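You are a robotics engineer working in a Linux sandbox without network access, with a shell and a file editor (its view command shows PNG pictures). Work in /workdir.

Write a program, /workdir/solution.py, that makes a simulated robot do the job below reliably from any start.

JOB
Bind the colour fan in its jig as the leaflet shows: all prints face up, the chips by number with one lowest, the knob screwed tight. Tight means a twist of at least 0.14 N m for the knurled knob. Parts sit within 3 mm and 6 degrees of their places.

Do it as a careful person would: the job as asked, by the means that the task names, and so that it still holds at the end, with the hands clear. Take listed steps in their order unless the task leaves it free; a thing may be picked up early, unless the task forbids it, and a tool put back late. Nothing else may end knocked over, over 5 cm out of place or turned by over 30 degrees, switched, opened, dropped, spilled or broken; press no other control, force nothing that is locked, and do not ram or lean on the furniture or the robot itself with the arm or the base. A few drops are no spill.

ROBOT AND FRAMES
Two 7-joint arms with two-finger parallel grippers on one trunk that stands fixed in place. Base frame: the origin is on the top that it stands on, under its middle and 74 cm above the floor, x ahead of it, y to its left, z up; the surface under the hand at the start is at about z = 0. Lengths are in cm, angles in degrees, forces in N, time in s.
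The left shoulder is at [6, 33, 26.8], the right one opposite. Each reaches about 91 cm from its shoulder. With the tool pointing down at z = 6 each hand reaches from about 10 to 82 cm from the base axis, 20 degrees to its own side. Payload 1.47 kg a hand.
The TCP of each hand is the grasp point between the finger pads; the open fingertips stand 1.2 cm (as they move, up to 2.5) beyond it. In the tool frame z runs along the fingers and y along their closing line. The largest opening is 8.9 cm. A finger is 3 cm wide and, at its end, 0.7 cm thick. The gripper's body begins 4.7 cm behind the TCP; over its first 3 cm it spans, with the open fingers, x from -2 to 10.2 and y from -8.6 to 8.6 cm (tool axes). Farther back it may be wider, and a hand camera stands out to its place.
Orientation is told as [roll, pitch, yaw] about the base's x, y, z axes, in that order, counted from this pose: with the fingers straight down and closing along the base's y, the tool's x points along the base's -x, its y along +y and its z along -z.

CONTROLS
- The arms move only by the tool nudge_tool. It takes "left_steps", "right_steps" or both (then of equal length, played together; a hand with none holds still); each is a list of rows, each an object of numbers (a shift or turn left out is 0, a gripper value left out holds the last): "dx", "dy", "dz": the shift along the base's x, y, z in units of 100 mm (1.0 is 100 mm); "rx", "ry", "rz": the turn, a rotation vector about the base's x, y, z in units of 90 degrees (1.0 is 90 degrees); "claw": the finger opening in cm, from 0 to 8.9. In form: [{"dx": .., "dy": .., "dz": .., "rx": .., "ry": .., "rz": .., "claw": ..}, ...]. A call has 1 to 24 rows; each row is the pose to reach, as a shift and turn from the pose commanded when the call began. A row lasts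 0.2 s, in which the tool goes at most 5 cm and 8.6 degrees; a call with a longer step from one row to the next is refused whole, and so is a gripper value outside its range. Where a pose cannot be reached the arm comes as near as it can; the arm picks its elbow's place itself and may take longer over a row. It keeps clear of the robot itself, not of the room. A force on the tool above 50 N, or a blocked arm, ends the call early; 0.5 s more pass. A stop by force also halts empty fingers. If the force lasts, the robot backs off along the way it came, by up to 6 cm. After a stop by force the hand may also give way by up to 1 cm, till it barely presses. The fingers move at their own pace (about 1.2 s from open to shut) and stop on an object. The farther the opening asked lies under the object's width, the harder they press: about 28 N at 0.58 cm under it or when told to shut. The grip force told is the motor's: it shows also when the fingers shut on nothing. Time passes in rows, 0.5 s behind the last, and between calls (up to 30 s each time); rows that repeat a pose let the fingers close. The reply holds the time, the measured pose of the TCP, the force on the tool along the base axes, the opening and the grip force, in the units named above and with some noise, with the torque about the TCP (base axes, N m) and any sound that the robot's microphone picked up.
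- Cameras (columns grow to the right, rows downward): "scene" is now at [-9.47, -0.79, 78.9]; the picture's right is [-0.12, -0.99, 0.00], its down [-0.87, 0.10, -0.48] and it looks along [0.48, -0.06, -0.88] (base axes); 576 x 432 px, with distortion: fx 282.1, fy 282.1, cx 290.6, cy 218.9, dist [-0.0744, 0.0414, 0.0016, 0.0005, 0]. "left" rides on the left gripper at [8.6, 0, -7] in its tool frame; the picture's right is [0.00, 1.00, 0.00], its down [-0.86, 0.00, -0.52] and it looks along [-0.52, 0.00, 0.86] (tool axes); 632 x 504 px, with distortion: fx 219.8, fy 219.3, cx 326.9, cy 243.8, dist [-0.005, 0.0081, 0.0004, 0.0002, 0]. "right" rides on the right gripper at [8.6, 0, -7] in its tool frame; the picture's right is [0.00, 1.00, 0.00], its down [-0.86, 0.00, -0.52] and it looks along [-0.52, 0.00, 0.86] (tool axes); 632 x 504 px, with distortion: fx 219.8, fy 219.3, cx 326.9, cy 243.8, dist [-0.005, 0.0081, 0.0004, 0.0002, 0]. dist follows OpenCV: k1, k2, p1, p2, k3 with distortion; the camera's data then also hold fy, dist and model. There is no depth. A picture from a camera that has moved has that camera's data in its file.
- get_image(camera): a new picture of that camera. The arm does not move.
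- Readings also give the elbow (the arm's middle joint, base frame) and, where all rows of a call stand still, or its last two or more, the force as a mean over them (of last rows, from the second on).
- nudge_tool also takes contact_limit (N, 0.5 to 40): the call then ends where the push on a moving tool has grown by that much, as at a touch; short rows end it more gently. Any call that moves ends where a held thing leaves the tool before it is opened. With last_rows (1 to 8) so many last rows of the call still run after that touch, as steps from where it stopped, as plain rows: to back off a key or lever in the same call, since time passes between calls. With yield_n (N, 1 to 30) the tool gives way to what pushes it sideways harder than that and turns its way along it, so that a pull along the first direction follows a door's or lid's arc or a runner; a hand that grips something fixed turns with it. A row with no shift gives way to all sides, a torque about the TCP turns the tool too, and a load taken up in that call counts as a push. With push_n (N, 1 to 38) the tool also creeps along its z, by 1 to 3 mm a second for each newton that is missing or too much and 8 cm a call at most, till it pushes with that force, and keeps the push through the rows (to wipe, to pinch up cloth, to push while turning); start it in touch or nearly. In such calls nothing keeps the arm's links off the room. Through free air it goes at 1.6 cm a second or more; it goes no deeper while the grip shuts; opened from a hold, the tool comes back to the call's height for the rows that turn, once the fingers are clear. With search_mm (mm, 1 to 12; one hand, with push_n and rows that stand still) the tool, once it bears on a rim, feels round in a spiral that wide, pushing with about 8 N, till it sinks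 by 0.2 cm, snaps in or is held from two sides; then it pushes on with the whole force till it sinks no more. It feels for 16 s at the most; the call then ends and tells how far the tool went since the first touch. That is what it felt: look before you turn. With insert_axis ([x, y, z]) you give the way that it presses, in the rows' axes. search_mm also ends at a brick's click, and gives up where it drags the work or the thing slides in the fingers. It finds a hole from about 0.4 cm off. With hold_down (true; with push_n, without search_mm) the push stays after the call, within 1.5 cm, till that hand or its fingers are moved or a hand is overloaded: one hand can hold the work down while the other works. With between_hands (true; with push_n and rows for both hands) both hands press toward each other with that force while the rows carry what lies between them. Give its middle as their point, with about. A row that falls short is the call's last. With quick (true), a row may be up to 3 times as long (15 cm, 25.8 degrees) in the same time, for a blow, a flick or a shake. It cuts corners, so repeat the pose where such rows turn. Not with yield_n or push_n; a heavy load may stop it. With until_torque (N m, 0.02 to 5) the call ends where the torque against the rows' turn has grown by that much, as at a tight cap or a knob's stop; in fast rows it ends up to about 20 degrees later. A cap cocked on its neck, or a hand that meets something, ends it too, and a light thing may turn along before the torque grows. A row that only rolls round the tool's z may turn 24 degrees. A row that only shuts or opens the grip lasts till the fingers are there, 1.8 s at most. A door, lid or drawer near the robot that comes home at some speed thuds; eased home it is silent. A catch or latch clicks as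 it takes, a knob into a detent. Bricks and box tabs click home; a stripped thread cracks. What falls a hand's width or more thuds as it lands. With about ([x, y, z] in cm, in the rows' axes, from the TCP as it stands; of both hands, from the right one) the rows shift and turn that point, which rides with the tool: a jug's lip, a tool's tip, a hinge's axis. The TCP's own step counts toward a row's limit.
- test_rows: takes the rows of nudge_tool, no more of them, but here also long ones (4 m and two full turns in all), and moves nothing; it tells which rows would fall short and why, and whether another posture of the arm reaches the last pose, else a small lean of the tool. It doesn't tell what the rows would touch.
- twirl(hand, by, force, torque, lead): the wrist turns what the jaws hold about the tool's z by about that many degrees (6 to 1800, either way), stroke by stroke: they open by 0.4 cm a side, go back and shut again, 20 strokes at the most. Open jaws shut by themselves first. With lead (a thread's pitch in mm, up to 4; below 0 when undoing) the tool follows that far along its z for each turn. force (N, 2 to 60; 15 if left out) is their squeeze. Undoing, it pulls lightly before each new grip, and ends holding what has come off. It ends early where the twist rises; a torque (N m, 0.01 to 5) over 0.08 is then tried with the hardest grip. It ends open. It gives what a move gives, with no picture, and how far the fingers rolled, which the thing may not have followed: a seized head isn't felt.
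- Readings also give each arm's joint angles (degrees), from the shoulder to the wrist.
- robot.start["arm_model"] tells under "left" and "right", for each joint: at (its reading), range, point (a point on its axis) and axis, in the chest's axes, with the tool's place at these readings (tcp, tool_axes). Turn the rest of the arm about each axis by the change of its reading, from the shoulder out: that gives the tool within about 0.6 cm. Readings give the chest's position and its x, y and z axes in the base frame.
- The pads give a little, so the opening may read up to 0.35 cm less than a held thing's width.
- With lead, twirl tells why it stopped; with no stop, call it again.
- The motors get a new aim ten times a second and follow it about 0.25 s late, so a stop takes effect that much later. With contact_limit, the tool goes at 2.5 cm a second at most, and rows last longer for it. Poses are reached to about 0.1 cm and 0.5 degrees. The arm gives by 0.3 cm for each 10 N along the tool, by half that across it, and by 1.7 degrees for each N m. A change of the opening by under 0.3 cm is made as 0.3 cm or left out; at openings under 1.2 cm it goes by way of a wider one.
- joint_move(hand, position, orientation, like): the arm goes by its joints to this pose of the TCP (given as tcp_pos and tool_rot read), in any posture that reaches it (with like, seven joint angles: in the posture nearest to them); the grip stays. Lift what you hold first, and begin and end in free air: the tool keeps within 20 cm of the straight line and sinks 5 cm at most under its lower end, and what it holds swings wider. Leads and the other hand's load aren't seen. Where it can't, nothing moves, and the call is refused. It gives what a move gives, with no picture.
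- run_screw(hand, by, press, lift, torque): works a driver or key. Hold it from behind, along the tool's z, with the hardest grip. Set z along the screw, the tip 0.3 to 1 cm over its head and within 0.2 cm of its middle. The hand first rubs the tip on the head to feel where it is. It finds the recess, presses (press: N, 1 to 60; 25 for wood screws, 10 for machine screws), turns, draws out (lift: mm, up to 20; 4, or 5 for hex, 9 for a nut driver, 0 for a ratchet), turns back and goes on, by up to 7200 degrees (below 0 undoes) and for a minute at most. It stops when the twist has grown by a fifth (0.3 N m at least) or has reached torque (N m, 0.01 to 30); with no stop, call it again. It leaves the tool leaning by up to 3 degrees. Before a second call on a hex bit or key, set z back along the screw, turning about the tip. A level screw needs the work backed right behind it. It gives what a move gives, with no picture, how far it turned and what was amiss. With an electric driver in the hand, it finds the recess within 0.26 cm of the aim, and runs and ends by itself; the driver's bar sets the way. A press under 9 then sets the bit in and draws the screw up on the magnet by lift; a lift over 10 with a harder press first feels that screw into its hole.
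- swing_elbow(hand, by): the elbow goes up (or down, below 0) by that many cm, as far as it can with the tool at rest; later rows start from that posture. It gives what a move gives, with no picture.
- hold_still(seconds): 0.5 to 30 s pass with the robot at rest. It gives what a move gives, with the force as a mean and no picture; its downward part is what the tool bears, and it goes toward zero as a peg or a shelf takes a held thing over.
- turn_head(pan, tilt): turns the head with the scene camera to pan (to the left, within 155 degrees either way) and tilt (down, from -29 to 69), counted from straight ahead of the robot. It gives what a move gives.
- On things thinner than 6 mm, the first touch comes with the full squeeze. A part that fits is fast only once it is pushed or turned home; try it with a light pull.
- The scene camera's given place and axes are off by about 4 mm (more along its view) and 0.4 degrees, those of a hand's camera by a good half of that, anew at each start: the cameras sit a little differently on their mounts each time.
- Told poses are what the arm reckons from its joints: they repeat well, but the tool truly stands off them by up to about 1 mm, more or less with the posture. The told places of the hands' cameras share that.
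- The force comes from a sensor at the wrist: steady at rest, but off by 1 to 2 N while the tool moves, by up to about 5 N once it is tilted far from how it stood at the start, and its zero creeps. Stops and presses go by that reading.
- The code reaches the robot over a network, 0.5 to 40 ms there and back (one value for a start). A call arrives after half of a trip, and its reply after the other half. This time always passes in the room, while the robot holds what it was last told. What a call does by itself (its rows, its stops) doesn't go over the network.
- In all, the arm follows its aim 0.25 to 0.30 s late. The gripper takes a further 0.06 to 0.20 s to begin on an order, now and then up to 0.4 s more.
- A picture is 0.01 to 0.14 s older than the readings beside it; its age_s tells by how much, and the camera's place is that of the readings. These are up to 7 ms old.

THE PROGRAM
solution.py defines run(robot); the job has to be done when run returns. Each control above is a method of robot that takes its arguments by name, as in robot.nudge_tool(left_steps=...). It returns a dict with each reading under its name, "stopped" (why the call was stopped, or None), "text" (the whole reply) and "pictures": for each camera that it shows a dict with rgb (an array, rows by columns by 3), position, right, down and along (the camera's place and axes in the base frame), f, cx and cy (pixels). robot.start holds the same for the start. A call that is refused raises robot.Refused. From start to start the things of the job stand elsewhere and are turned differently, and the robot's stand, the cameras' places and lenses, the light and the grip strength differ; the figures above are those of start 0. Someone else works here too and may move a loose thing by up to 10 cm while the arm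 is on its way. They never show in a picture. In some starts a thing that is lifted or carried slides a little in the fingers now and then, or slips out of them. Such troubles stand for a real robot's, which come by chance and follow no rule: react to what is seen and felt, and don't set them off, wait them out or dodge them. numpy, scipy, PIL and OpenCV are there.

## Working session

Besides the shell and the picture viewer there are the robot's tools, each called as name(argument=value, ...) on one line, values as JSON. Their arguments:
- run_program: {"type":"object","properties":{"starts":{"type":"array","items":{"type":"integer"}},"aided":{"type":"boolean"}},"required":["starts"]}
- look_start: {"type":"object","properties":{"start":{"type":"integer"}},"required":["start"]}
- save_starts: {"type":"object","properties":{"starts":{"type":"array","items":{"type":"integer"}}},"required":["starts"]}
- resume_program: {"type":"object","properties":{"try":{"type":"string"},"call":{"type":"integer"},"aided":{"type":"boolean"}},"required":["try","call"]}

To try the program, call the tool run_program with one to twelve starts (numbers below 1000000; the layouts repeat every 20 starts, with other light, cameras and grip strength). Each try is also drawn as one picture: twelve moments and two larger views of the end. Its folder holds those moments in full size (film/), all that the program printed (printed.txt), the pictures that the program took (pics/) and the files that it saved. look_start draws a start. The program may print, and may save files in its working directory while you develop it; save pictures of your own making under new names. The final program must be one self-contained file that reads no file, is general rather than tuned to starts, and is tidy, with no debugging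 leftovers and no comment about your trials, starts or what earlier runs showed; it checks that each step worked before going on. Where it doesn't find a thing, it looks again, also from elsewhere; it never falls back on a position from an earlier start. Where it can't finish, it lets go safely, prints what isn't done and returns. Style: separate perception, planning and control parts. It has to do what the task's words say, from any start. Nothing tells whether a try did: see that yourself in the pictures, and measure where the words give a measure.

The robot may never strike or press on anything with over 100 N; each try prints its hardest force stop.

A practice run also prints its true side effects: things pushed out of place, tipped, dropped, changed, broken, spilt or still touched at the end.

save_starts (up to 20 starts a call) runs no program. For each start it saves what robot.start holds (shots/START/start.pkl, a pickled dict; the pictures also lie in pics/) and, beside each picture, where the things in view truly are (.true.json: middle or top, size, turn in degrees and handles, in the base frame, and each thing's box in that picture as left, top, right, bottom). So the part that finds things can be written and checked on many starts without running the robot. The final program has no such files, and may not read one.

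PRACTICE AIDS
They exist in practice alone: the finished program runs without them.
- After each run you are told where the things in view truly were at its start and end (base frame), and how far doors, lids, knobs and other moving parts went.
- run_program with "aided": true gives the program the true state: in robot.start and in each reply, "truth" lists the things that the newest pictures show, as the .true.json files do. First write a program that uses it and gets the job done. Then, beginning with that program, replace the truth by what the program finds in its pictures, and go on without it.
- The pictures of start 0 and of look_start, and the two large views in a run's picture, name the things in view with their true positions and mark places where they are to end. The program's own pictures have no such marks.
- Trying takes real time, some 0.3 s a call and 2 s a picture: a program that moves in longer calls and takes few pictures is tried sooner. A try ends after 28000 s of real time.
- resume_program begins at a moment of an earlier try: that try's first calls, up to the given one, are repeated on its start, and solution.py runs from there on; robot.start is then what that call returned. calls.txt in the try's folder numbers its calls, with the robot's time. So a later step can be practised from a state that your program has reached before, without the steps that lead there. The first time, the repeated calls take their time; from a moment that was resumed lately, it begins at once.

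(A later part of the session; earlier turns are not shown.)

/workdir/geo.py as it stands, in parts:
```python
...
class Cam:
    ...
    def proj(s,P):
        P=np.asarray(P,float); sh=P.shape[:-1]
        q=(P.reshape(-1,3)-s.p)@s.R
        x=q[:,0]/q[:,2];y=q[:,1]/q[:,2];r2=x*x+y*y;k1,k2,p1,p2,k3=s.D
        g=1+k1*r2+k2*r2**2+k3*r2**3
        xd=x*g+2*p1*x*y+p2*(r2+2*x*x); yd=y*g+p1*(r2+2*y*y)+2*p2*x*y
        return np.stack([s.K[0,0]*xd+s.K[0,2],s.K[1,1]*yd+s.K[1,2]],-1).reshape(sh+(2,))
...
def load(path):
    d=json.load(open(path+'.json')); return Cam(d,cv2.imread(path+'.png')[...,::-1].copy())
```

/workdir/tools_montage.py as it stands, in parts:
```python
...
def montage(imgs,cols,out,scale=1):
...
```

run_program(starts=[1,3,6,7,9,10,12,17,16], aided=true)

```text
start 1: the program ran to its end; ended at 12 s after 13 calls; force stops 0; side effects: none; picture: runs/005_start1/film.png
truly, at the start (base frame, cm): binding post middle [36.2, -28.5, 3.9], turned -90.0 degrees; back cover middle [38.2, 40.8, 2.2], turned -92.0 degrees; red chip middle [24.4, -15.4, 2.1], turned -90.0 degrees; orange chip middle [23.4, 28.2, 2.1], turned -92.0 degrees; yellow chip middle [38.6, -15.3, 2.1], turned -90.0 degrees; green chip middle [37.4, 21.0, 2.1], turned -92.0 degrees; teal chip middle [24.0, 41.4, 2.1], turned -92.0 degrees; blue chip middle [24.5, -28.6, 2.1], turned -90.0 degrees; purple chip middle [37.9, 34.2, 2.1], turned -92.0 degrees; pink chip middle [24.4, -8.8, 2.1], turned -90.0 degrees; brown chip middle [23.2, 21.6, 2.1], turned -92.0 degrees; grey chip middle [38.6, -8.7, 2.1], turned -90.0 degrees; silver chip middle [23.7, 34.8, 2.1], turned -92.0 degrees; white chip middle [37.6, 27.6, 2.1], turned -92.0 degrees; title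 cover middle [24.5, -22.0, 2.2], turned -90.0 degrees; nylon washer middle [35.7, -22.1, 2.1], turned -90.0 degrees
truly, at the end (base frame, cm): binding post middle [36.2, -28.5, 3.9], turned -90.0 degrees; back cover middle [38.2, 40.8, 2.2], turned -92.0 degrees; red chip middle [24.4, -15.4, 2.1], turned -90.0 degrees; orange chip middle [23.4, 28.2, 2.1], turned -92.0 degrees; yellow chip middle [38.6, -15.3, 2.1], turned -90.0 degrees; green chip middle [37.4, 21.0, 2.1], turned -92.0 degrees; teal chip middle [24.0, 41.4, 2.1], turned -92.0 degrees; blue chip middle [24.5, -28.6, 2.1], turned -90.0 degrees; purple chip middle [37.9, 34.2, 2.1], turned -92.0 degrees; pink chip middle [24.4, -8.8, 2.1], turned -90.0 degrees; brown chip middle [23.2, 21.6, 2.1], turned -92.0 degrees; grey chip middle [38.6, -8.7, 2.1], turned -90.0 degrees; silver chip middle [23.7, 34.8, 2.1], turned -92.0 degrees; white chip middle [37.6, 27.6, 2.1], turned -92.0 degrees; title cover middle [24.5, -22.0, 2.2], turned -90.0 degrees; nylon washer middle [35.7, -22.1, 2.1], turned -90.0 degrees
go right [ 43.7 -26.1  18. ] [0, 0, 0] -> [43.71, -26.18, 18.03] [0.1, -0.1, 0.1] None [-0.2, 0.2, 0.0] 2.2 []
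knob [ 48.29144287 -26.66498699   1.5       ]
go right [ 48.29144287 -26.66498699   9.        ] [0, 0, 0] -> [48.31, -26.7, 8.92] [0.0, 0.1, 0.0] None [-0.4, -0.2, -0.1] 3.7 []
go right [ 50.29144287 -26.66498699   6.        ] [0, 0, 0] -> [50.28, -26.58, 6.05] [0.0, 0.1, 0.1] None [-0.2, 0.3, 0.0] 4.6 []
go right [ 48.29144287 -26.66498699   9.        ] [0, 0, 0] -> [48.24, -26.58, 9.02] [0.0, -0.2, -0.5] None [-0.1, 0.1, -0.1] 5.5 []
go right [ 48.29144287 -26.66498699   9.        ] [0, 0, 40] -> [48.38, -26.74, 9.01] [0.0, -0.3, 40.4] None [-0.3, 0.3, -0.4] 7.5 []
go right [ 48.29144287 -26.66498699   9.        ] [0, 0, -40] -> [48.19, -26.71, 8.94] [-0.4, 0.3, -40.2] None [0.0, 0.3, 0.1] 10.3 []
go right [ 48.29144287 -26.66498699   9.        ] [0, 0, -90] -> [48.34, -26.62, 9.01] [0.4, -0.1, -89.9] None [-0.2, 0.1, -0.2] 12.2 []
clock: 12.2
left_tcp_pos: [39.46, 24.19, 30.69]
left_tool_rot: [0.0, 0.0, 0.1]
left_force: [0.1, 0.1, -0.1]
left_wrist_torque: [-0.01, 0.01, 0.0]
left_finger_gap: 8.88
left_finger_force: 0.0
left_joint angles: [52.7, -30.8, -29.6, 128.3, -14.9, 79.4, -150.5]
left_elbow: [1.29, 43.41, 54.31]
right_tcp_pos: [48.34, -26.62, 9.01]
right_tool_rot: [0.4, -0.1, -89.9]
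right_force: [-0.2, 0.1, -0.2]
right_wrist_torque: [0.0, -0.04, 0.0]
right_finger_gap: 8.88
right_finger_force: 0.0
right_joint angles: [-61.9, 14.6, 70.6, 135.9, -21.5, 40.8, -65.5]
right_elbow: [14.61, -38.7, 54.72]
right joints allow a turn about the tool's z of: [250.0, -140.0]
chest position: [-0.01, 0.0, 26.8]
chest axes: [[1.0, 0.0, 0.0], [0.0, 1.0, 0.0], [0.0, 0.0, 1.0]]

start 3: the program ran to its end; ended at 12 s after 13 calls; force stops 0; side effects: none; picture: runs/005_start3/film.png
truly, at the start (base frame, cm): binding post middle [41.0, -28.4, 3.9], turned -90.0 degrees; back cover middle [38.7, 37.5, 2.2], turned -86.0 degrees; red chip middle [29.3, -15.2, 2.1], turned -90.0 degrees; orange chip middle [25.3, 23.4, 2.1], turned -86.0 degrees; yellow chip middle [43.5, -15.2, 2.1], turned -90.0 degrees; green chip middle [39.9, 17.7, 2.1], turned -86.0 degrees; teal chip middle [24.5, 36.6, 2.1], turned -86.0 degrees; blue chip middle [29.3, -28.4, 2.1], turned -90.0 degrees; purple chip middle [39.1, 30.9, 2.1], turned -86.0 degrees; pink chip middle [29.3, -8.6, 2.1], turned -90.0 degrees; brown chip middle [25.8, 16.8, 2.1], turned -86.0 degrees; grey chip middle [43.5, -8.6, 2.1], turned -90.0 degrees; silver chip middle [24.9, 30.0, 2.1], turned -86.0 degrees; white chip middle [39.5, 24.3, 2.1], turned -86.0 degrees; title cover middle [29.3, -21.8, 2.2], turned -90.0 degrees; nylon washer middle [40.5, -22.0, 2.1], turned -90.0 degrees
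truly, at the end (base frame, cm): binding post middle [41.0, -28.4, 3.9], turned -90.0 degrees; back cover middle [38.7, 37.5, 2.2], turned -86.0 degrees; red chip middle [29.3, -15.2, 2.1], turned -90.0 degrees; orange chip middle [25.3, 23.4, 2.1], turned -86.0 degrees; yellow chip middle [43.5, -15.2, 2.1], turned -90.0 degrees; green chip middle [39.9, 17.7, 2.1], turned -86.0 degrees; teal chip middle [24.5, 36.6, 2.1], turned -86.0 degrees; blue chip middle [29.3, -28.4, 2.1], turned -90.0 degrees; purple chip middle [39.1, 30.9, 2.1], turned -86.0 degrees; pink chip middle [29.3, -8.6, 2.1], turned -90.0 degrees; brown chip middle [25.8, 16.8, 2.1], turned -86.0 degrees; grey chip middle [43.5, -8.6, 2.1], turned -90.0 degrees; silver chip middle [24.9, 30.0, 2.1], turned -86.0 degrees; white chip middle [39.5, 24.3, 2.1], turned -86.0 degrees; title cover middle [29.3, -21.8, 2.2], turned -90.0 degrees; nylon washer middle [40.5, -22.0, 2.1], turned -90.0 degrees
go right [ 48.5 -26.   18. ] [0, 0, 0] -> [48.51, -26.03, 18.0] [0.1, 0.1, 0.0] None [-0.6, 0.4, 0.1] 2.2 []
knob [ 44.6444284  -33.52197263   1.5       ]
go right [ 44.6444284  -33.52197263   9.        ] [0, 0, 0] -> [44.64, -33.48, 8.97] [0.1, 0.0, 0.0] None [0.2, 0.1, 0.0] 3.9 []
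go right [ 46.6444284  -33.52197263   6.        ] [0, 0, 0] -> [46.62, -33.54, 5.98] [-0.1, 0.0, 0.1] None [0.4, 0.1, 0.0] 5.1 []
go right [ 44.6444284  -33.52197263   9.        ] [0, 0, 0] -> [44.59, -33.44, 9.01] [-0.2, -0.3, 0.1] None [0.2, 0.0, 0.0] 6.1 []
go right [ 44.6444284  -33.52197263   9.        ] [0, 0, 40] -> [44.69, -33.6, 9.08] [0.1, 0.0, 39.7] None [-0.2, 0.0, -0.2] 7.8 []
go right [ 44.6444284  -33.52197263   9.        ] [0, 0, -40] -> [44.61, -33.54, 8.96] [0.1, 0.1, -40.1] None [0.4, 0.0, -0.3] 10.3 []
go right [ 44.6444284  -33.52197263   9.        ] [0, 0, -90] -> [44.69, -33.54, 8.96] [-0.1, -0.2, -90.0] None [0.1, -0.1, -0.5] 12.3 []
clock: 12.3
left_tcp_pos: [33.7, 20.08, 34.64]
left_tool_rot: [-0.1, 0.0, 0.1]
left_force: [-0.1, 0.1, 0.5]
left_wrist_torque: [-0.01, -0.01, 0.0]
left_finger_gap: 8.88
left_finger_force: 0.0
left_joint angles: [62.4, -38.5, -25.4, 127.1, -15.4, 88.6, -137.5]
left_elbow: [1.3, 46.9, 52.69]
right_tcp_pos: [44.69, -33.54, 8.96]
right_tool_rot: [-0.1, -0.2, -90.0]
right_force: [0.1, -0.1, -0.5]
right_wrist_torque: [0.01, 0.01, 0.0]
right_finger_gap: 8.88
right_finger_force: 0.0
right_joint angles: [86.2, -29.2, -87.3, 142.1, -41.5, 47.8, -60.0]
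right_elbow: [10.3, -47.39, 52.5]
right joints allow a turn about the tool's z of: [260.0, -130.0]
chest position: [0.01, -0.01, 26.81]
chest axes: [[1.0, 0.0, 0.0], [0.0, 1.0, 0.0], [0.0, 0.0, 1.0]]

start 6: the program ran to its end; ended at 13 s after 13 calls; force stops 0; side effects: none; picture: runs/005_start6/film.png
truly, at the start (base frame, cm): binding post middle [32.2, -30.6, 3.9], turned 23.0 degrees; back cover middle [36.4, 34.4, 2.2], turned -91.0 degrees; red chip middle [22.8, -21.1, 2.1], turned -83.0 degrees; orange chip middle [21.9, 21.6, 2.1], turned -91.0 degrees; yellow chip middle [36.9, -19.4, 2.1], turned -83.0 degrees; green chip middle [35.9, 14.6, 2.1], turned -91.0 degrees; teal chip middle [22.2, 34.8, 2.1], turned -91.0 degrees; blue chip middle [24.4, -34.2, 2.1], turned -83.0 degrees; purple chip middle [36.2, 27.8, 2.1], turned -91.0 degrees; pink chip middle [22.0, -14.6, 2.1], turned -83.0 degrees; brown chip middle [21.7, 15.0, 2.1], turned -91.0 degrees; grey chip middle [36.1, -12.9, 2.1], turned -83.0 degrees; silver chip middle [22.0, 28.2, 2.1], turned -91.0 degrees; white chip middle [36.1, 21.2, 2.1], turned -91.0 degrees; title cover middle [23.6, -27.7, 2.2], turned -83.0 degrees; nylon washer middle [34.8, -26.5, 2.1], turned -83.0 degrees
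truly, at the end (base frame, cm): binding post middle [32.2, -30.6, 3.9], turned 23.0 degrees; back cover middle [36.4, 34.4, 2.2], turned -91.0 degrees; red chip middle [22.8, -21.1, 2.1], turned -83.0 degrees; orange chip middle [21.9, 21.6, 2.1], turned -91.0 degrees; yellow chip middle [36.9, -19.4, 2.1], turned -83.0 degrees; green chip middle [35.9, 14.6, 2.1], turned -91.0 degrees; teal chip middle [22.2, 34.8, 2.1], turned -91.0 degrees; blue chip middle [24.4, -34.2, 2.1], turned -83.0 degrees; purple chip middle [36.2, 27.8, 2.1], turned -91.0 degrees; pink chip middle [22.0, -14.6, 2.1], turned -83.0 degrees; brown chip middle [21.7, 15.0, 2.1], turned -91.0 degrees; grey chip middle [36.1, -12.9, 2.1], turned -83.0 degrees; silver chip middle [22.0, 28.2, 2.1], turned -91.0 degrees; white chip middle [36.1, 21.2, 2.1], turned -91.0 degrees; title cover middle [23.6, -27.7, 2.2], turned -83.0 degrees; nylon washer middle [34.8, -26.5, 2.1], turned -83.0 degrees
go right [ 42.8 -30.5  18. ] [0, 0, 0] -> [42.8, -30.53, 17.99] [0.2, 0.3, -0.1] None [-0.3, 0.2, 0.1] 2.2 []
knob [ 45.95497398 -32.7700231    1.5       ]
go right [ 45.95497398 -32.7700231    9.        ] [0, 0, 0] -> [45.94, -32.71, 9.01] [0.0, -0.2, -0.1] None [0.4, -0.1, -0.1] 4.0 []
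go right [ 47.95497398 -32.7700231    6.        ] [0, 0, 0] -> [47.95, -32.76, 5.96] [-0.1, -0.1, -0.1] None [0.4, 0.1, 0.3] 5.0 []
go right [ 45.95497398 -32.7700231    9.        ] [0, 0, 0] -> [45.94, -32.82, 9.0] [-0.1, -0.3, 0.0] None [-0.1, 0.2, 0.0] 6.0 []
go right [ 45.95497398 -32.7700231    9.        ] [0, 0, 40] -> [45.97, -32.8, 9.05] [0.1, 0.3, 40.3] None [-0.4, 0.2, 0.0] 7.7 []
go right [ 45.95497398 -32.7700231    9.        ] [0, 0, -40] -> [45.91, -32.75, 8.93] [-0.3, 0.0, -40.0] None [-0.2, -0.3, 0.0] 10.5 []
go right [ 45.95497398 -32.7700231    9.        ] [0, 0, -90] -> [45.96, -32.74, 9.08] [0.2, -0.3, -90.1] None [0.2, 0.2, 0.0] 12.5 []
clock: 12.5
left_tcp_pos: [35.51, 16.56, 34.37]
left_tool_rot: [0.0, 0.0, 0.1]
left_force: [-0.2, -0.1, -0.1]
left_wrist_torque: [0.0, -0.03, 0.01]
left_finger_gap: 8.88
left_finger_force: 0.1
left_joint angles: [61.6, -30.6, -24.1, 123.5, -12.0, 85.0, -138.3]
left_elbow: [2.8, 43.5, 54.5]
right_tcp_pos: [45.96, -32.74, 9.08]
right_tool_rot: [0.2, -0.3, -90.1]
right_force: [0.2, 0.2, 0.0]
right_wrist_torque: [-0.04, 0.02, 0.0]
right_finger_gap: 8.88
right_finger_force: 0.0
right_joint angles: [91.1, -27.2, -90.7, 140.1, -39.4, 46.7, -60.3]
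right_elbow: [11.48, -46.43, 52.8]
right joints allow a turn about the tool's z of: [310.0, -130.0]
chest position: [-0.01, 0.01, 26.8]
chest axes: [[1.0, 0.0, 0.0], [0.0, 1.0, 0.0], [0.0, 0.0, 1.0]]

start 7: the program ran to its end; ended at 13 s after 13 calls; force stops 0; side effects: none; picture: runs/005_start7/film.png
truly, at the start (base frame, cm): binding post middle [28.9, -24.6, 3.9], turned -107.0 degrees; back cover middle [41.0, 38.6, 2.2], turned -82.0 degrees; red chip middle [23.4, -14.6, 2.1], turned -103.0 degrees; orange chip middle [28.7, 23.6, 2.1], turned -82.0 degrees; yellow chip middle [37.2, -17.7, 2.1], turned -103.0 degrees; green chip middle [43.6, 18.9, 2.1], turned -82.0 degrees; teal chip middle [26.9, 36.7, 2.1], turned -82.0 degrees; blue chip middle [20.5, -27.5, 2.1], turned -103.0 degrees; purple chip middle [41.9, 32.0, 2.1], turned -82.0 degrees; pink chip middle [24.8, -8.2, 2.1], turned -103.0 degrees; brown chip middle [29.5, 17.1, 2.1], turned -82.0 degrees; grey chip middle [38.6, -11.3, 2.1], turned -103.0 degrees; silver chip middle [27.8, 30.2, 2.1], turned -82.0 degrees; white chip middle [42.7, 25.5, 2.1], turned -82.0 degrees; title cover middle [21.9, -21.1, 2.2], turned -103.0 degrees; nylon washer middle [32.8, -23.7, 2.1], turned -103.0 degrees
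truly, at the end (base frame, cm): binding post middle [28.9, -24.6, 3.9], turned -107.0 degrees; back cover middle [41.0, 38.6, 2.2], turned -82.0 degrees; red chip middle [23.4, -14.6, 2.1], turned -103.0 degrees; orange chip middle [28.7, 23.6, 2.1], turned -82.0 degrees; yellow chip middle [37.2, -17.7, 2.1], turned -103.0 degrees; green chip middle [43.6, 18.9, 2.1], turned -82.0 degrees; teal chip middle [26.9, 36.7, 2.1], turned -82.0 degrees; blue chip middle [20.5, -27.5, 2.1], turned -103.0 degrees; purple chip middle [41.9, 32.0, 2.1], turned -82.0 degrees; pink chip middle [24.8, -8.2, 2.1], turned -103.0 degrees; brown chip middle [29.5, 17.1, 2.1], turned -82.0 degrees; grey chip middle [38.6, -11.3, 2.1], turned -103.0 degrees; silver chip middle [27.8, 30.2, 2.1], turned -82.0 degrees; white chip middle [42.7, 25.5, 2.1], turned -82.0 degrees; title cover middle [21.9, -21.1, 2.2], turned -103.0 degrees; nylon washer middle [32.8, -23.7, 2.1], turned -103.0 degrees
go right [ 40.8 -27.7  18. ] [0, 0, 0] -> [40.82, -27.75, 17.96] [0.1, 0.1, 0.0] None [-0.3, -0.2, 0.4] 2.2 []
knob [ 42.57445468 -25.99475199   1.5       ]
go right [ 42.57445468 -25.99475199   9.        ] [0, 0, 0] -> [42.54, -26.0, 8.99] [-0.3, 0.0, -0.1] None [-0.1, -0.4, -0.1] 3.8 []
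go right [ 44.57445468 -25.99475199   6.        ] [0, 0, 0] -> [44.57, -25.98, 6.04] [0.3, 0.0, -0.1] None [-0.3, -0.5, -0.2] 4.9 []
go right [ 42.57445468 -25.99475199   9.        ] [0, 0, 0] -> [42.57, -25.99, 8.98] [-0.2, -0.1, -0.1] None [-0.5, -0.4, 0.7] 5.9 []
go right [ 42.57445468 -25.99475199   9.        ] [0, 0, 40] -> [42.54, -25.92, 9.05] [0.1, -0.1, 40.4] None [-0.3, -0.3, 0.2] 7.8 []
go right [ 42.57445468 -25.99475199   9.        ] [0, 0, -40] -> [42.63, -26.01, 8.94] [-0.2, 0.1, -40.0] None [-0.1, -0.3, 0.0] 10.6 []
go right [ 42.57445468 -25.99475199   9.        ] [0, 0, -90] -> [42.56, -25.95, 9.02] [0.0, -0.1, -90.3] None [0.3, -0.2, 0.3] 12.6 []
clock: 12.6
left_tcp_pos: [40.12, 23.04, 33.54]
left_tool_rot: [0.0, 0.1, 0.0]
left_force: [-0.1, 0.0, 0.0]
left_wrist_torque: [0.0, -0.02, 0.0]
left_finger_gap: 8.9
left_finger_force: 0.2
left_joint angles: [36.2, -25.0, -15.7, 122.4, -6.6, 81.9, -157.1]
left_elbow: [0.5, 38.8, 55.5]
right_tcp_pos: [42.56, -25.95, 9.02]
right_tool_rot: [0.0, -0.1, -90.3]
right_force: [0.3, -0.2, 0.3]
right_wrist_torque: [0.03, 0.04, 0.0]
right_finger_gap: 8.9
right_finger_force: 0.1
right_joint angles: [76.1, -11.0, -66.3, 147.3, -16.5, 38.3, -66.4]
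right_elbow: [9.8, -37.6, 56.02]
right joints allow a turn about the tool's z of: [250.0, -140.0]
chest position: [0.0, -0.01, 26.8]
chest axes: [[1.0, 0.0, 0.0], [0.0, 1.0, 0.0], [0.0, 0.0, 1.0]]

start 9: the program ran to its end; ended at 12 s after 13 calls; force stops 0; side effects: none; picture: runs/005_start9/film.png
truly, at the start (base frame, cm): binding post middle [35.8, -37.7, 3.9], turned -60.0 degrees; back cover middle [41.2, 29.1, 2.2], turned -89.0 degrees; red chip middle [23.4, -30.4, 2.1], turned -71.0 degrees; orange chip middle [27.1, 15.7, 2.1], turned -89.0 degrees; yellow chip middle [36.7, -25.7, 2.1], turned -71.0 degrees; green chip middle [41.4, 9.3, 2.1], turned -89.0 degrees; teal chip middle [27.0, 28.9, 2.1], turned -89.0 degrees; blue chip middle [27.8, -42.8, 2.1], turned -71.0 degrees; purple chip middle [41.2, 22.5, 2.1], turned -89.0 degrees; pink chip middle [21.2, -24.2, 2.1], turned -71.0 degrees; brown chip middle [27.2, 9.1, 2.1], turned -89.0 degrees; grey chip middle [34.5, -19.4, 2.1], turned -71.0 degrees; silver chip middle [27.0, 22.3, 2.1], turned -89.0 degrees; white chip middle [41.3, 15.9, 2.1], turned -89.0 degrees; title cover middle [25.6, -36.6, 2.2], turned -71.0 degrees; nylon washer middle [36.2, -33.1, 2.1], turned -71.0 degrees
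truly, at the end (base frame, cm): binding post middle [35.8, -37.7, 3.9], turned -60.0 degrees; back cover middle [41.2, 29.1, 2.2], turned -89.0 degrees; red chip middle [23.4, -30.4, 2.1], turned -71.0 degrees; orange chip middle [27.1, 15.7, 2.1], turned -89.0 degrees; yellow chip middle [36.7, -25.7, 2.1], turned -71.0 degrees; green chip middle [41.4, 9.3, 2.1], turned -89.0 degrees; teal chip middle [27.0, 28.9, 2.1], turned -89.0 degrees; blue chip middle [27.8, -42.8, 2.1], turned -71.0 degrees; purple chip middle [41.2, 22.5, 2.1], turned -89.0 degrees; pink chip middle [21.2, -24.2, 2.1], turned -71.0 degrees; brown chip middle [27.2, 9.1, 2.1], turned -89.0 degrees; grey chip middle [34.5, -19.4, 2.1], turned -71.0 degrees; silver chip middle [27.0, 22.3, 2.1], turned -89.0 degrees; white chip middle [41.3, 15.9, 2.1], turned -89.0 degrees; title cover middle [25.6, -36.6, 2.2], turned -71.0 degrees; nylon washer middle [36.2, -33.1, 2.1], turned -71.0 degrees
go right [ 44.2 -37.1  18. ] [0, 0, 0] -> [44.16, -37.16, 17.92] [0.1, 0.1, 0.0] None [0.1, -0.1, 0.0] 2.0 []
knob [ 47.84320831 -37.85181317   1.5       ]
go right [ 47.84320831 -37.85181317   9.        ] [0, 0, 0] -> [47.86, -37.8, 9.05] [0.0, 0.0, 0.0] None [-0.1, 0.0, 0.2] 3.5 []
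go right [ 49.84320831 -37.85181317   6.        ] [0, 0, 0] -> [49.84, -37.88, 6.03] [0.0, 0.0, 0.0] None [0.2, -0.1, 0.2] 4.5 []
go right [ 47.84320831 -37.85181317   9.        ] [0, 0, 0] -> [47.8, -37.84, 9.01] [-0.1, -0.2, 0.0] None [0.2, 0.0, -0.1] 5.5 []
go right [ 47.84320831 -37.85181317   9.        ] [0, 0, 40] -> [47.94, -37.84, 9.04] [0.1, -0.1, 40.0] None [0.5, -0.3, -0.1] 7.5 []
go right [ 47.84320831 -37.85181317   9.        ] [0, 0, -40] -> [47.82, -37.85, 8.94] [-0.1, 0.2, -40.2] None [0.1, 0.0, 0.1] 10.2 []
go right [ 47.84320831 -37.85181317   9.        ] [0, 0, -90] -> [47.78, -37.84, 8.97] [0.2, 0.0, -89.9] None [0.0, 0.0, 0.0] 12.2 []
clock: 12.2
left_tcp_pos: [43.83, 14.91, 24.7]
left_tool_rot: [0.1, -0.1, 0.1]
left_force: [0.2, 0.0, 0.1]
left_wrist_torque: [0.0, 0.03, 0.0]
left_finger_gap: 8.87
left_finger_force: 0.2
left_joint angles: [39.4, -10.6, -12.9, 124.8, -2.7, 65.4, -152.1]
left_elbow: [6.51, 34.13, 56.5]
right_tcp_pos: [47.78, -37.84, 8.97]
right_tool_rot: [0.2, 0.0, -89.9]
right_force: [0.0, 0.0, 0.0]
right_wrist_torque: [0.0, -0.01, 0.0]
right_finger_gap: 8.87
right_finger_force: 0.1
right_joint angles: [91.6, -74.7, -84.1, 131.4, -74.8, 84.1, -47.1]
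right_elbow: [11.99, -60.99, 35.09]
right joints allow a turn about the tool's z of: [260.0, -130.0]
chest position: [0.01, -0.0, 26.81]
chest axes: [[1.0, 0.0, 0.0], [0.0, 1.0, 0.0], [0.0, 0.0, 1.0]]
head pan, tilt: [-9.2, 60.6]

start 10: the program ran to its end; ended at 12 s after 13 calls; force stops 0; side effects: none; picture: runs/005_start10/film.png
truly, at the start (base frame, cm): binding post middle [31.0, -34.0, 3.9], turned 145.0 degrees; back cover middle [35.8, 34.0, 2.2], turned -93.0 degrees; red chip middle [21.7, -20.6, 2.1], turned -87.0 degrees; orange chip middle [20.8, 21.6, 2.1], turned -93.0 degrees; yellow chip middle [35.9, -19.9, 2.1], turned -87.0 degrees; green chip middle [34.6, 14.2, 2.1], turned -93.0 degrees; teal chip middle [21.6, 34.8, 2.1], turned -93.0 degrees; blue chip middle [22.4, -33.8, 2.1], turned -87.0 degrees; purple chip middle [35.4, 27.4, 2.1], turned -93.0 degrees; pink chip middle [21.4, -14.0, 2.1], turned -87.0 degrees; brown chip middle [20.4, 15.0, 2.1], turned -93.0 degrees; grey chip middle [35.5, -13.3, 2.1], turned -87.0 degrees; silver chip middle [21.2, 28.2, 2.1], turned -93.0 degrees; white chip middle [35.0, 20.8, 2.1], turned -93.0 degrees; title cover middle [22.1, -27.2, 2.2], turned -87.0 degrees; nylon washer middle [33.3, -26.8, 2.1], turned -87.0 degrees
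truly, at the end (base frame, cm): binding post middle [31.0, -34.0, 3.9], turned 145.0 degrees; back cover middle [35.8, 34.0, 2.2], turned -93.0 degrees; red chip middle [21.7, -20.6, 2.1], turned -87.0 degrees; orange chip middle [20.8, 21.6, 2.1], turned -93.0 degrees; yellow chip middle [35.9, -19.9, 2.1], turned -87.0 degrees; green chip middle [34.6, 14.2, 2.1], turned -93.0 degrees; teal chip middle [21.6, 34.8, 2.1], turned -93.0 degrees; blue chip middle [22.4, -33.8, 2.1], turned -87.0 degrees; purple chip middle [35.4, 27.4, 2.1], turned -93.0 degrees; pink chip middle [21.4, -14.0, 2.1], turned -87.0 degrees; brown chip middle [20.4, 15.0, 2.1], turned -93.0 degrees; grey chip middle [35.5, -13.3, 2.1], turned -87.0 degrees; silver chip middle [21.2, 28.2, 2.1], turned -93.0 degrees; white chip middle [35.0, 20.8, 2.1], turned -93.0 degrees; title cover middle [22.1, -27.2, 2.2], turned -87.0 degrees; nylon washer middle [33.3, -26.8, 2.1], turned -87.0 degrees
go right [ 41.3 -30.8  18. ] [0, 0, 0] -> [41.3, -30.82, 17.94] [0.1, 0.0, 0.0] None [-0.1, -0.1, -0.1] 2.0 []
knob [ 41.88860918 -37.32945283   1.5       ]
go right [ 41.88860918 -37.32945283   9.        ] [0, 0, 0] -> [41.86, -37.34, 9.05] [0.1, 0.1, 0.1] None [0.1, 0.4, 0.0] 3.6 []
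go right [ 43.88860918 -37.32945283   6.        ] [0, 0, 0] -> [43.95, -37.35, 6.06] [0.1, 0.1, 0.0] None [0.4, -0.1, 0.0] 4.6 []
go right [ 41.88860918 -37.32945283   9.        ] [0, 0, 0] -> [41.83, -37.33, 8.97] [-0.1, -0.3, -0.1] None [-0.1, -0.4, -0.2] 5.7 []
go right [ 41.88860918 -37.32945283   9.        ] [0, 0, 40] -> [41.94, -37.25, 8.92] [-0.4, -0.1, 40.1] None [0.0, 0.1, -0.3] 7.4 []
go right [ 41.88860918 -37.32945283   9.        ] [0, 0, -40] -> [41.86, -37.37, 9.02] [0.3, 0.1, -40.1] None [0.0, 0.1, -0.1] 10.2 []
go right [ 41.88860918 -37.32945283   9.        ] [0, 0, -90] -> [41.89, -37.34, 9.0] [-0.1, 0.1, -89.9] None [0.0, 0.2, -0.1] 12.3 []
clock: 12.3
left_tcp_pos: [42.63, 17.99, 30.28]
left_tool_rot: [-0.1, 0.0, 0.1]
left_force: [0.1, 0.1, -0.2]
left_wrist_torque: [-0.01, 0.01, 0.0]
left_finger_gap: 8.87
left_finger_force: 0.0
left_joint angles: [39.3, -16.8, -14.8, 121.3, -4.3, 75.0, -153.7]
left_elbow: [4.0, 36.3, 56.32]
right_tcp_pos: [41.89, -37.34, 9.0]
right_tool_rot: [-0.1, 0.1, -89.9]
right_force: [0.0, 0.2, -0.1]
right_wrist_torque: [-0.03, 0.01, 0.01]
right_finger_gap: 8.87
right_finger_force: 0.1
right_joint angles: [77.9, -56.1, -82.3, 144.2, -63.1, 67.3, -51.2]
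right_elbow: [6.1, -57.52, 43.71]
right joints allow a turn about the tool's z of: [260.0, -130.0]
chest position: [-0.01, 0.01, 26.79]
chest axes: [[1.0, 0.0, 0.0], [0.0, 1.0, 0.0], [0.0, 0.0, 1.0]]

start 12: the program ran to its end; ended at 12 s after 13 calls; force stops 0; side effects: none; picture: runs/005_start12/film.png
truly, at the start (base frame, cm): binding post middle [30.3, -37.7, 3.9], turned -166.0 degrees; back cover middle [37.8, 27.5, 2.2], turned -99.0 degrees; red chip middle [22.1, -25.2, 2.1], turned -88.0 degrees; orange chip middle [21.6, 16.8, 2.1], turned -99.0 degrees; yellow chip middle [36.3, -24.7, 2.1], turned -88.0 degrees; green chip middle [34.5, 8.0, 2.1], turned -99.0 degrees; teal chip middle [23.8, 29.8, 2.1], turned -99.0 degrees; blue chip middle [22.6, -38.3, 2.1], turned -88.0 degrees; purple chip middle [36.7, 21.0, 2.1], turned -99.0 degrees; pink chip middle [21.9, -18.6, 2.1], turned -88.0 degrees; brown chip middle [20.5, 10.3, 2.1], turned -99.0 degrees; grey chip middle [36.1, -18.1, 2.1], turned -88.0 degrees; silver chip middle [22.7, 23.3, 2.1], turned -99.0 degrees; white chip middle [35.6, 14.5, 2.1], turned -99.0 degrees; title cover middle [22.4, -31.7, 2.2], turned -88.0 degrees; nylon washer middle [33.6, -31.6, 2.1], turned -88.0 degrees
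truly, at the end (base frame, cm): binding post middle [30.3, -37.7, 3.9], turned -166.0 degrees; back cover middle [37.8, 27.5, 2.2], turned -99.0 degrees; red chip middle [22.1, -25.2, 2.1], turned -88.0 degrees; orange chip middle [21.6, 16.8, 2.1], turned -99.0 degrees; yellow chip middle [36.3, -24.7, 2.1], turned -88.0 degrees; green chip middle [34.5, 8.0, 2.1], turned -99.0 degrees; teal chip middle [23.8, 29.8, 2.1], turned -99.0 degrees; blue chip middle [22.6, -38.3, 2.1], turned -88.0 degrees; purple chip middle [36.7, 21.0, 2.1], turned -99.0 degrees; pink chip middle [21.9, -18.6, 2.1], turned -88.0 degrees; brown chip middle [20.5, 10.3, 2.1], turned -99.0 degrees; grey chip middle [36.1, -18.1, 2.1], turned -88.0 degrees; silver chip middle [22.7, 23.3, 2.1], turned -99.0 degrees; white chip middle [35.6, 14.5, 2.1], turned -99.0 degrees; title cover middle [22.4, -31.7, 2.2], turned -88.0 degrees; nylon washer middle [33.6, -31.6, 2.1], turned -88.0 degrees
go right [ 41.6 -35.6  18. ] [0, 0, 0] -> [41.54, -35.64, 17.99] [0.2, 0.0, 0.0] None [-0.4, 0.2, -0.2] 1.8 []
knob [ 38.31209149 -43.08999075   1.5       ]
go right [ 38.31209149 -43.08999075   9.        ] [0, 0, 0] -> [38.3, -43.05, 8.99] [0.2, 0.0, 0.0] None [0.1, -0.2, 0.0] 3.5 []
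go right [ 40.31209149 -43.08999075   6.        ] [0, 0, 0] -> [40.36, -43.14, 6.04] [-0.4, 0.2, 0.0] None [0.4, 0.3, -0.4] 4.5 []
go right [ 38.31209149 -43.08999075   9.        ] [0, 0, 0] -> [38.3, -43.07, 8.96] [-0.1, -0.4, 0.0] None [0.1, -0.2, 0.2] 5.4 []
go right [ 38.31209149 -43.08999075   9.        ] [0, 0, 40] -> [38.34, -43.08, 8.97] [-0.1, -0.1, 35.0] None [-0.3, 0.0, 0.1] 7.2 []
go right [ 38.31209149 -43.08999075   9.        ] [0, 0, -40] -> [38.31, -43.11, 9.1] [0.0, 0.2, -40.3] None [0.0, 0.3, 0.2] 9.8 []
go right [ 38.31209149 -43.08999075   9.        ] [0, 0, -90] -> [38.27, -43.09, 8.96] [0.2, 0.0, -90.0] None [-0.1, 0.0, 0.0] 11.7 []
clock: 11.7
left_tcp_pos: [38.56, 6.73, 28.95]
left_tool_rot: [0.0, 0.0, 0.0]
left_force: [0.0, 0.0, -0.1]
left_wrist_torque: [0.0, 0.01, 0.0]
left_finger_gap: 8.88
left_finger_force: 0.0
left_joint angles: [46.2, -11.7, -6.6, 119.1, -1.4, 72.5, -139.9]
left_elbow: [5.9, 33.99, 56.59]
right_tcp_pos: [38.27, -43.09, 8.96]
right_tool_rot: [0.2, 0.0, -90.0]
right_force: [-0.1, 0.0, 0.0]
right_wrist_torque: [0.02, -0.01, 0.0]
right_finger_gap: 8.88
right_finger_force: 0.1
right_joint angles: [69.8, -89.7, -77.1, 147.0, -79.1, 96.6, -52.5]
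right_elbow: [0.69, -62.29, 28.09]
right joints allow a turn about the tool's z of: [230.0, -120.0]
chest position: [-0.02, 0.01, 26.78]
chest axes: [[1.0, 0.0, 0.0], [0.0, 1.0, 0.0], [0.0, 0.0, 1.0]]

start 17: the program ran to its end; ended at 12 s after 13 calls; force stops 0; side effects: none; picture: runs/005_start17/film.png
truly, at the start (base frame, cm): binding post middle [35.2, -33.9, 3.9], turned -93.0 degrees; back cover middle [37.2, 31.9, 2.2], turned -85.0 degrees; red chip middle [24.1, -20.2, 2.1], turned -93.0 degrees; orange chip middle [24.1, 17.6, 2.1], turned -85.0 degrees; yellow chip middle [38.3, -20.8, 2.1], turned -93.0 degrees; green chip middle [38.8, 12.2, 2.1], turned -85.0 degrees; teal chip middle [23.0, 30.7, 2.1], turned -85.0 degrees; blue chip middle [23.5, -33.3, 2.1], turned -93.0 degrees; purple chip middle [37.7, 25.3, 2.1], turned -85.0 degrees; pink chip middle [24.4, -13.6, 2.1], turned -93.0 degrees; brown chip middle [24.6, 11.0, 2.1], turned -85.0 degrees; grey chip middle [38.6, -14.2, 2.1], turned -93.0 degrees; silver chip middle [23.5, 24.1, 2.1], turned -85.0 degrees; white chip middle [38.2, 18.7, 2.1], turned -85.0 degrees; title cover middle [23.8, -26.7, 2.2], turned -93.0 degrees; nylon washer middle [35.0, -27.4, 2.1], turned -93.0 degrees
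truly, at the end (base frame, cm): binding post middle [35.2, -33.9, 3.9], turned -93.0 degrees; back cover middle [37.2, 31.9, 2.2], turned -85.0 degrees; red chip middle [24.1, -20.2, 2.1], turned -93.0 degrees; orange chip middle [24.1, 17.6, 2.1], turned -85.0 degrees; yellow chip middle [38.3, -20.8, 2.1], turned -93.0 degrees; green chip middle [38.8, 12.2, 2.1], turned -85.0 degrees; teal chip middle [23.0, 30.7, 2.1], turned -85.0 degrees; blue chip middle [23.5, -33.3, 2.1], turned -93.0 degrees; purple chip middle [37.7, 25.3, 2.1], turned -85.0 degrees; pink chip middle [24.4, -13.6, 2.1], turned -93.0 degrees; brown chip middle [24.6, 11.0, 2.1], turned -85.0 degrees; grey chip middle [38.6, -14.2, 2.1], turned -93.0 degrees; silver chip middle [23.5, 24.1, 2.1], turned -85.0 degrees; white chip middle [38.2, 18.7, 2.1], turned -85.0 degrees; title cover middle [23.8, -26.7, 2.2], turned -93.0 degrees; nylon washer middle [35.0, -27.4, 2.1], turned -93.0 degrees
go right [ 43.  -31.4  18. ] [0, 0, 0] -> [42.92, -31.4, 18.01] [0.0, 0.1, 0.0] None [0.1, -0.2, 0.1] 1.8 []
knob [ 44.49523467 -27.43356136   1.5       ]
go right [ 44.49523467 -27.43356136   9.        ] [0, 0, 0] -> [44.6, -27.5, 9.02] [-0.1, 0.1, 0.0] None [0.5, 0.2, 0.2] 3.3 []
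go right [ 46.49523467 -27.43356136   6.        ] [0, 0, 0] -> [46.46, -27.3, 5.96] [0.0, -0.2, 0.0] None [-0.2, 0.0, 0.2] 4.4 []
go right [ 44.49523467 -27.43356136   9.        ] [0, 0, 0] -> [44.47, -27.48, 8.95] [0.0, -0.1, 0.0] None [-0.1, -0.2, -0.2] 5.4 []
go right [ 44.49523467 -27.43356136   9.        ] [0, 0, 40] -> [44.51, -27.45, 9.06] [-0.2, 0.0, 40.3] None [0.1, -0.2, -0.1] 7.1 []
go right [ 44.49523467 -27.43356136   9.        ] [0, 0, -40] -> [44.52, -27.45, 9.01] [0.0, 0.0, -40.4] None [-0.5, -0.3, -0.1] 9.9 []
go right [ 44.49523467 -27.43356136   9.        ] [0, 0, -90] -> [44.52, -27.47, 8.99] [0.3, 0.2, -90.0] None [0.0, -0.1, 0.4] 11.9 []
clock: 11.9
left_tcp_pos: [41.02, 21.45, 26.39]
left_tool_rot: [0.0, 0.1, 0.1]
left_force: [0.0, 0.0, 0.1]
left_wrist_torque: [0.01, 0.0, 0.0]
left_finger_gap: 8.88
left_finger_force: 0.1
left_joint angles: [37.4, -21.7, -16.7, 131.5, -6.5, 69.6, -155.8]
left_elbow: [2.0, 37.9, 55.89]
right_tcp_pos: [44.52, -27.47, 8.99]
right_tool_rot: [0.3, 0.2, -90.0]
right_force: [0.0, -0.1, 0.4]
right_wrist_torque: [0.01, 0.01, -0.01]
right_finger_gap: 8.88
right_finger_force: 0.0
right_joint angles: [89.4, -11.6, -82.3, 144.1, -18.3, 38.6, -68.3]
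right_elbow: [11.2, -38.28, 55.6]
right joints allow a turn about the tool's z of: [250.0, -140.0]
chest position: [-0.01, 0.01, 26.8]
chest axes: [[1.0, 0.0001, 0.0], [-0.0001, 1.0, 0.0], [0.0, 0.0, 1.0]]

start 16: the program ran to its end; ended at 12 s after 13 calls; force stops 0; side effects: none; picture: runs/005_start16/film.png
truly, at the start (base frame, cm): binding post middle [33.1, -33.6, 3.9], turned -10.0 degrees; back cover middle [34.2, 31.9, 2.2], turned -86.0 degrees; red chip middle [22.0, -21.2, 2.1], turned -83.0 degrees; orange chip middle [20.9, 17.8, 2.1], turned -86.0 degrees; yellow chip middle [36.1, -19.4, 2.1], turned -83.0 degrees; green chip middle [35.5, 12.2, 2.1], turned -86.0 degrees; teal chip middle [20.0, 31.0, 2.1], turned -86.0 degrees; blue chip middle [23.7, -34.3, 2.1], turned -83.0 degrees; purple chip middle [34.6, 25.4, 2.1], turned -86.0 degrees; pink chip middle [21.2, -14.7, 2.1], turned -83.0 degrees; brown chip middle [21.3, 11.2, 2.1], turned -86.0 degrees; grey chip middle [35.3, -12.9, 2.1], turned -83.0 degrees; silver chip middle [20.4, 24.4, 2.1], turned -86.0 degrees; white chip middle [35.0, 18.8, 2.1], turned -86.0 degrees; title cover middle [22.8, -27.8, 2.2], turned -83.0 degrees; nylon washer middle [34.0, -26.6, 2.1], turned -83.0 degrees
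truly, at the end (base frame, cm): binding post middle [33.1, -33.6, 3.9], turned -10.0 degrees; back cover middle [34.2, 31.9, 2.2], turned -86.0 degrees; red chip middle [22.0, -21.2, 2.1], turned -83.0 degrees; orange chip middle [20.9, 17.8, 2.1], turned -86.0 degrees; yellow chip middle [36.1, -19.4, 2.1], turned -83.0 degrees; green chip middle [35.5, 12.2, 2.1], turned -86.0 degrees; teal chip middle [20.0, 31.0, 2.1], turned -86.0 degrees; blue chip middle [23.7, -34.3, 2.1], turned -83.0 degrees; purple chip middle [34.6, 25.4, 2.1], turned -86.0 degrees; pink chip middle [21.2, -14.7, 2.1], turned -83.0 degrees; brown chip middle [21.3, 11.2, 2.1], turned -86.0 degrees; grey chip middle [35.3, -12.9, 2.1], turned -83.0 degrees; silver chip middle [20.4, 24.4, 2.1], turned -86.0 degrees; white chip middle [35.0, 18.8, 2.1], turned -86.0 degrees; title cover middle [22.8, -27.8, 2.2], turned -83.0 degrees; nylon washer middle [34.0, -26.6, 2.1], turned -83.0 degrees
go right [ 42.  -30.6  18. ] [0, 0, 0] -> [41.93, -30.66, 17.92] [0.1, 0.0, 0.0] None [-0.1, 0.3, -0.1] 1.8 []
knob [ 42.91623674 -27.17909292   1.5       ]
go right [ 42.91623674 -27.17909292   9.        ] [0, 0, 0] -> [43.0, -27.21, 9.07] [-0.1, 0.2, 0.0] None [0.0, 0.1, -0.4] 3.3 []
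go right [ 44.91623674 -27.17909292   6.        ] [0, 0, 0] -> [44.93, -27.08, 6.04] [-0.1, -0.1, 0.1] None [0.2, 0.3, 0.1] 4.3 []
go right [ 42.91623674 -27.17909292   9.        ] [0, 0, 0] -> [42.92, -27.19, 8.94] [-0.1, -0.2, 0.0] None [-0.2, 0.3, -0.5] 5.5 []
go right [ 42.91623674 -27.17909292   9.        ] [0, 0, 40] -> [42.88, -27.26, 9.03] [0.2, -0.1, 40.0] None [0.0, -0.1, -0.3] 7.2 []
go right [ 42.91623674 -27.17909292   9.        ] [0, 0, -40] -> [42.93, -27.14, 8.97] [0.2, 0.3, -40.1] None [0.5, 0.1, -0.2] 10.1 []
go right [ 42.91623674 -27.17909292   9.        ] [0, 0, -90] -> [42.96, -27.14, 8.98] [-0.2, 0.0, -90.3] None [0.1, 0.1, -0.1] 12.1 []
clock: 12.1
left_tcp_pos: [42.98, 17.16, 24.51]
left_tool_rot: [0.0, 0.0, 0.0]
left_force: [0.0, -0.1, -0.1]
left_wrist_torque: [0.02, 0.0, 0.0]
left_finger_gap: 8.88
left_finger_force: 0.0
left_joint angles: [38.7, -13.9, -14.3, 128.2, -3.8, 65.3, -153.6]
left_elbow: [5.2, 35.28, 56.5]
right_tcp_pos: [42.96, -27.14, 8.98]
right_tool_rot: [-0.2, 0.0, -90.3]
right_force: [0.1, 0.1, -0.1]
right_wrist_torque: [-0.02, 0.01, 0.0]
right_finger_gap: 8.88
right_finger_force: 0.0
right_joint angles: [78.5, -11.9, -70.8, 146.7, -18.0, 38.8, -67.3]
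right_elbow: [10.0, -38.31, 55.79]
right joints allow a turn about the tool's z of: [250.0, -140.0]
chest position: [-0.01, -0.02, 26.8]
chest axes: [[1.0, 0.0, 0.0], [0.0, 1.0, 0.0], [0.0, 0.0, 1.0]]
```

```bash
cd /workdir; cat > vk.py <<'E'
from geo import *; from tools_montage import *
import re
ims=[]
for s in [1,3,6,7,9,10,12,17,16]:
    t=open(f'runs/005_start{s}/printed.txt').read()
    k=np.array(re.search(r'knob \[(.*?)\]',t).group(1).split(),float)
    for n in ['k0','k1','k2','k3','k4','k5']:
        d=pickle.load(open(f'runs/005_start{s}/ex_{n}.pkl','rb'))
        c=Cam(d['pictures']['right']); u,v=c.proj(k).round().astype(int)
        im=c.rgb[v-36:v+36,u-50:u+50][::-1,::-1,::-1]
        ims.append(im.copy())
montage(ims,6,'v/a.png',2.8)
E
python3 vk.py
```

```text
(no output)
```

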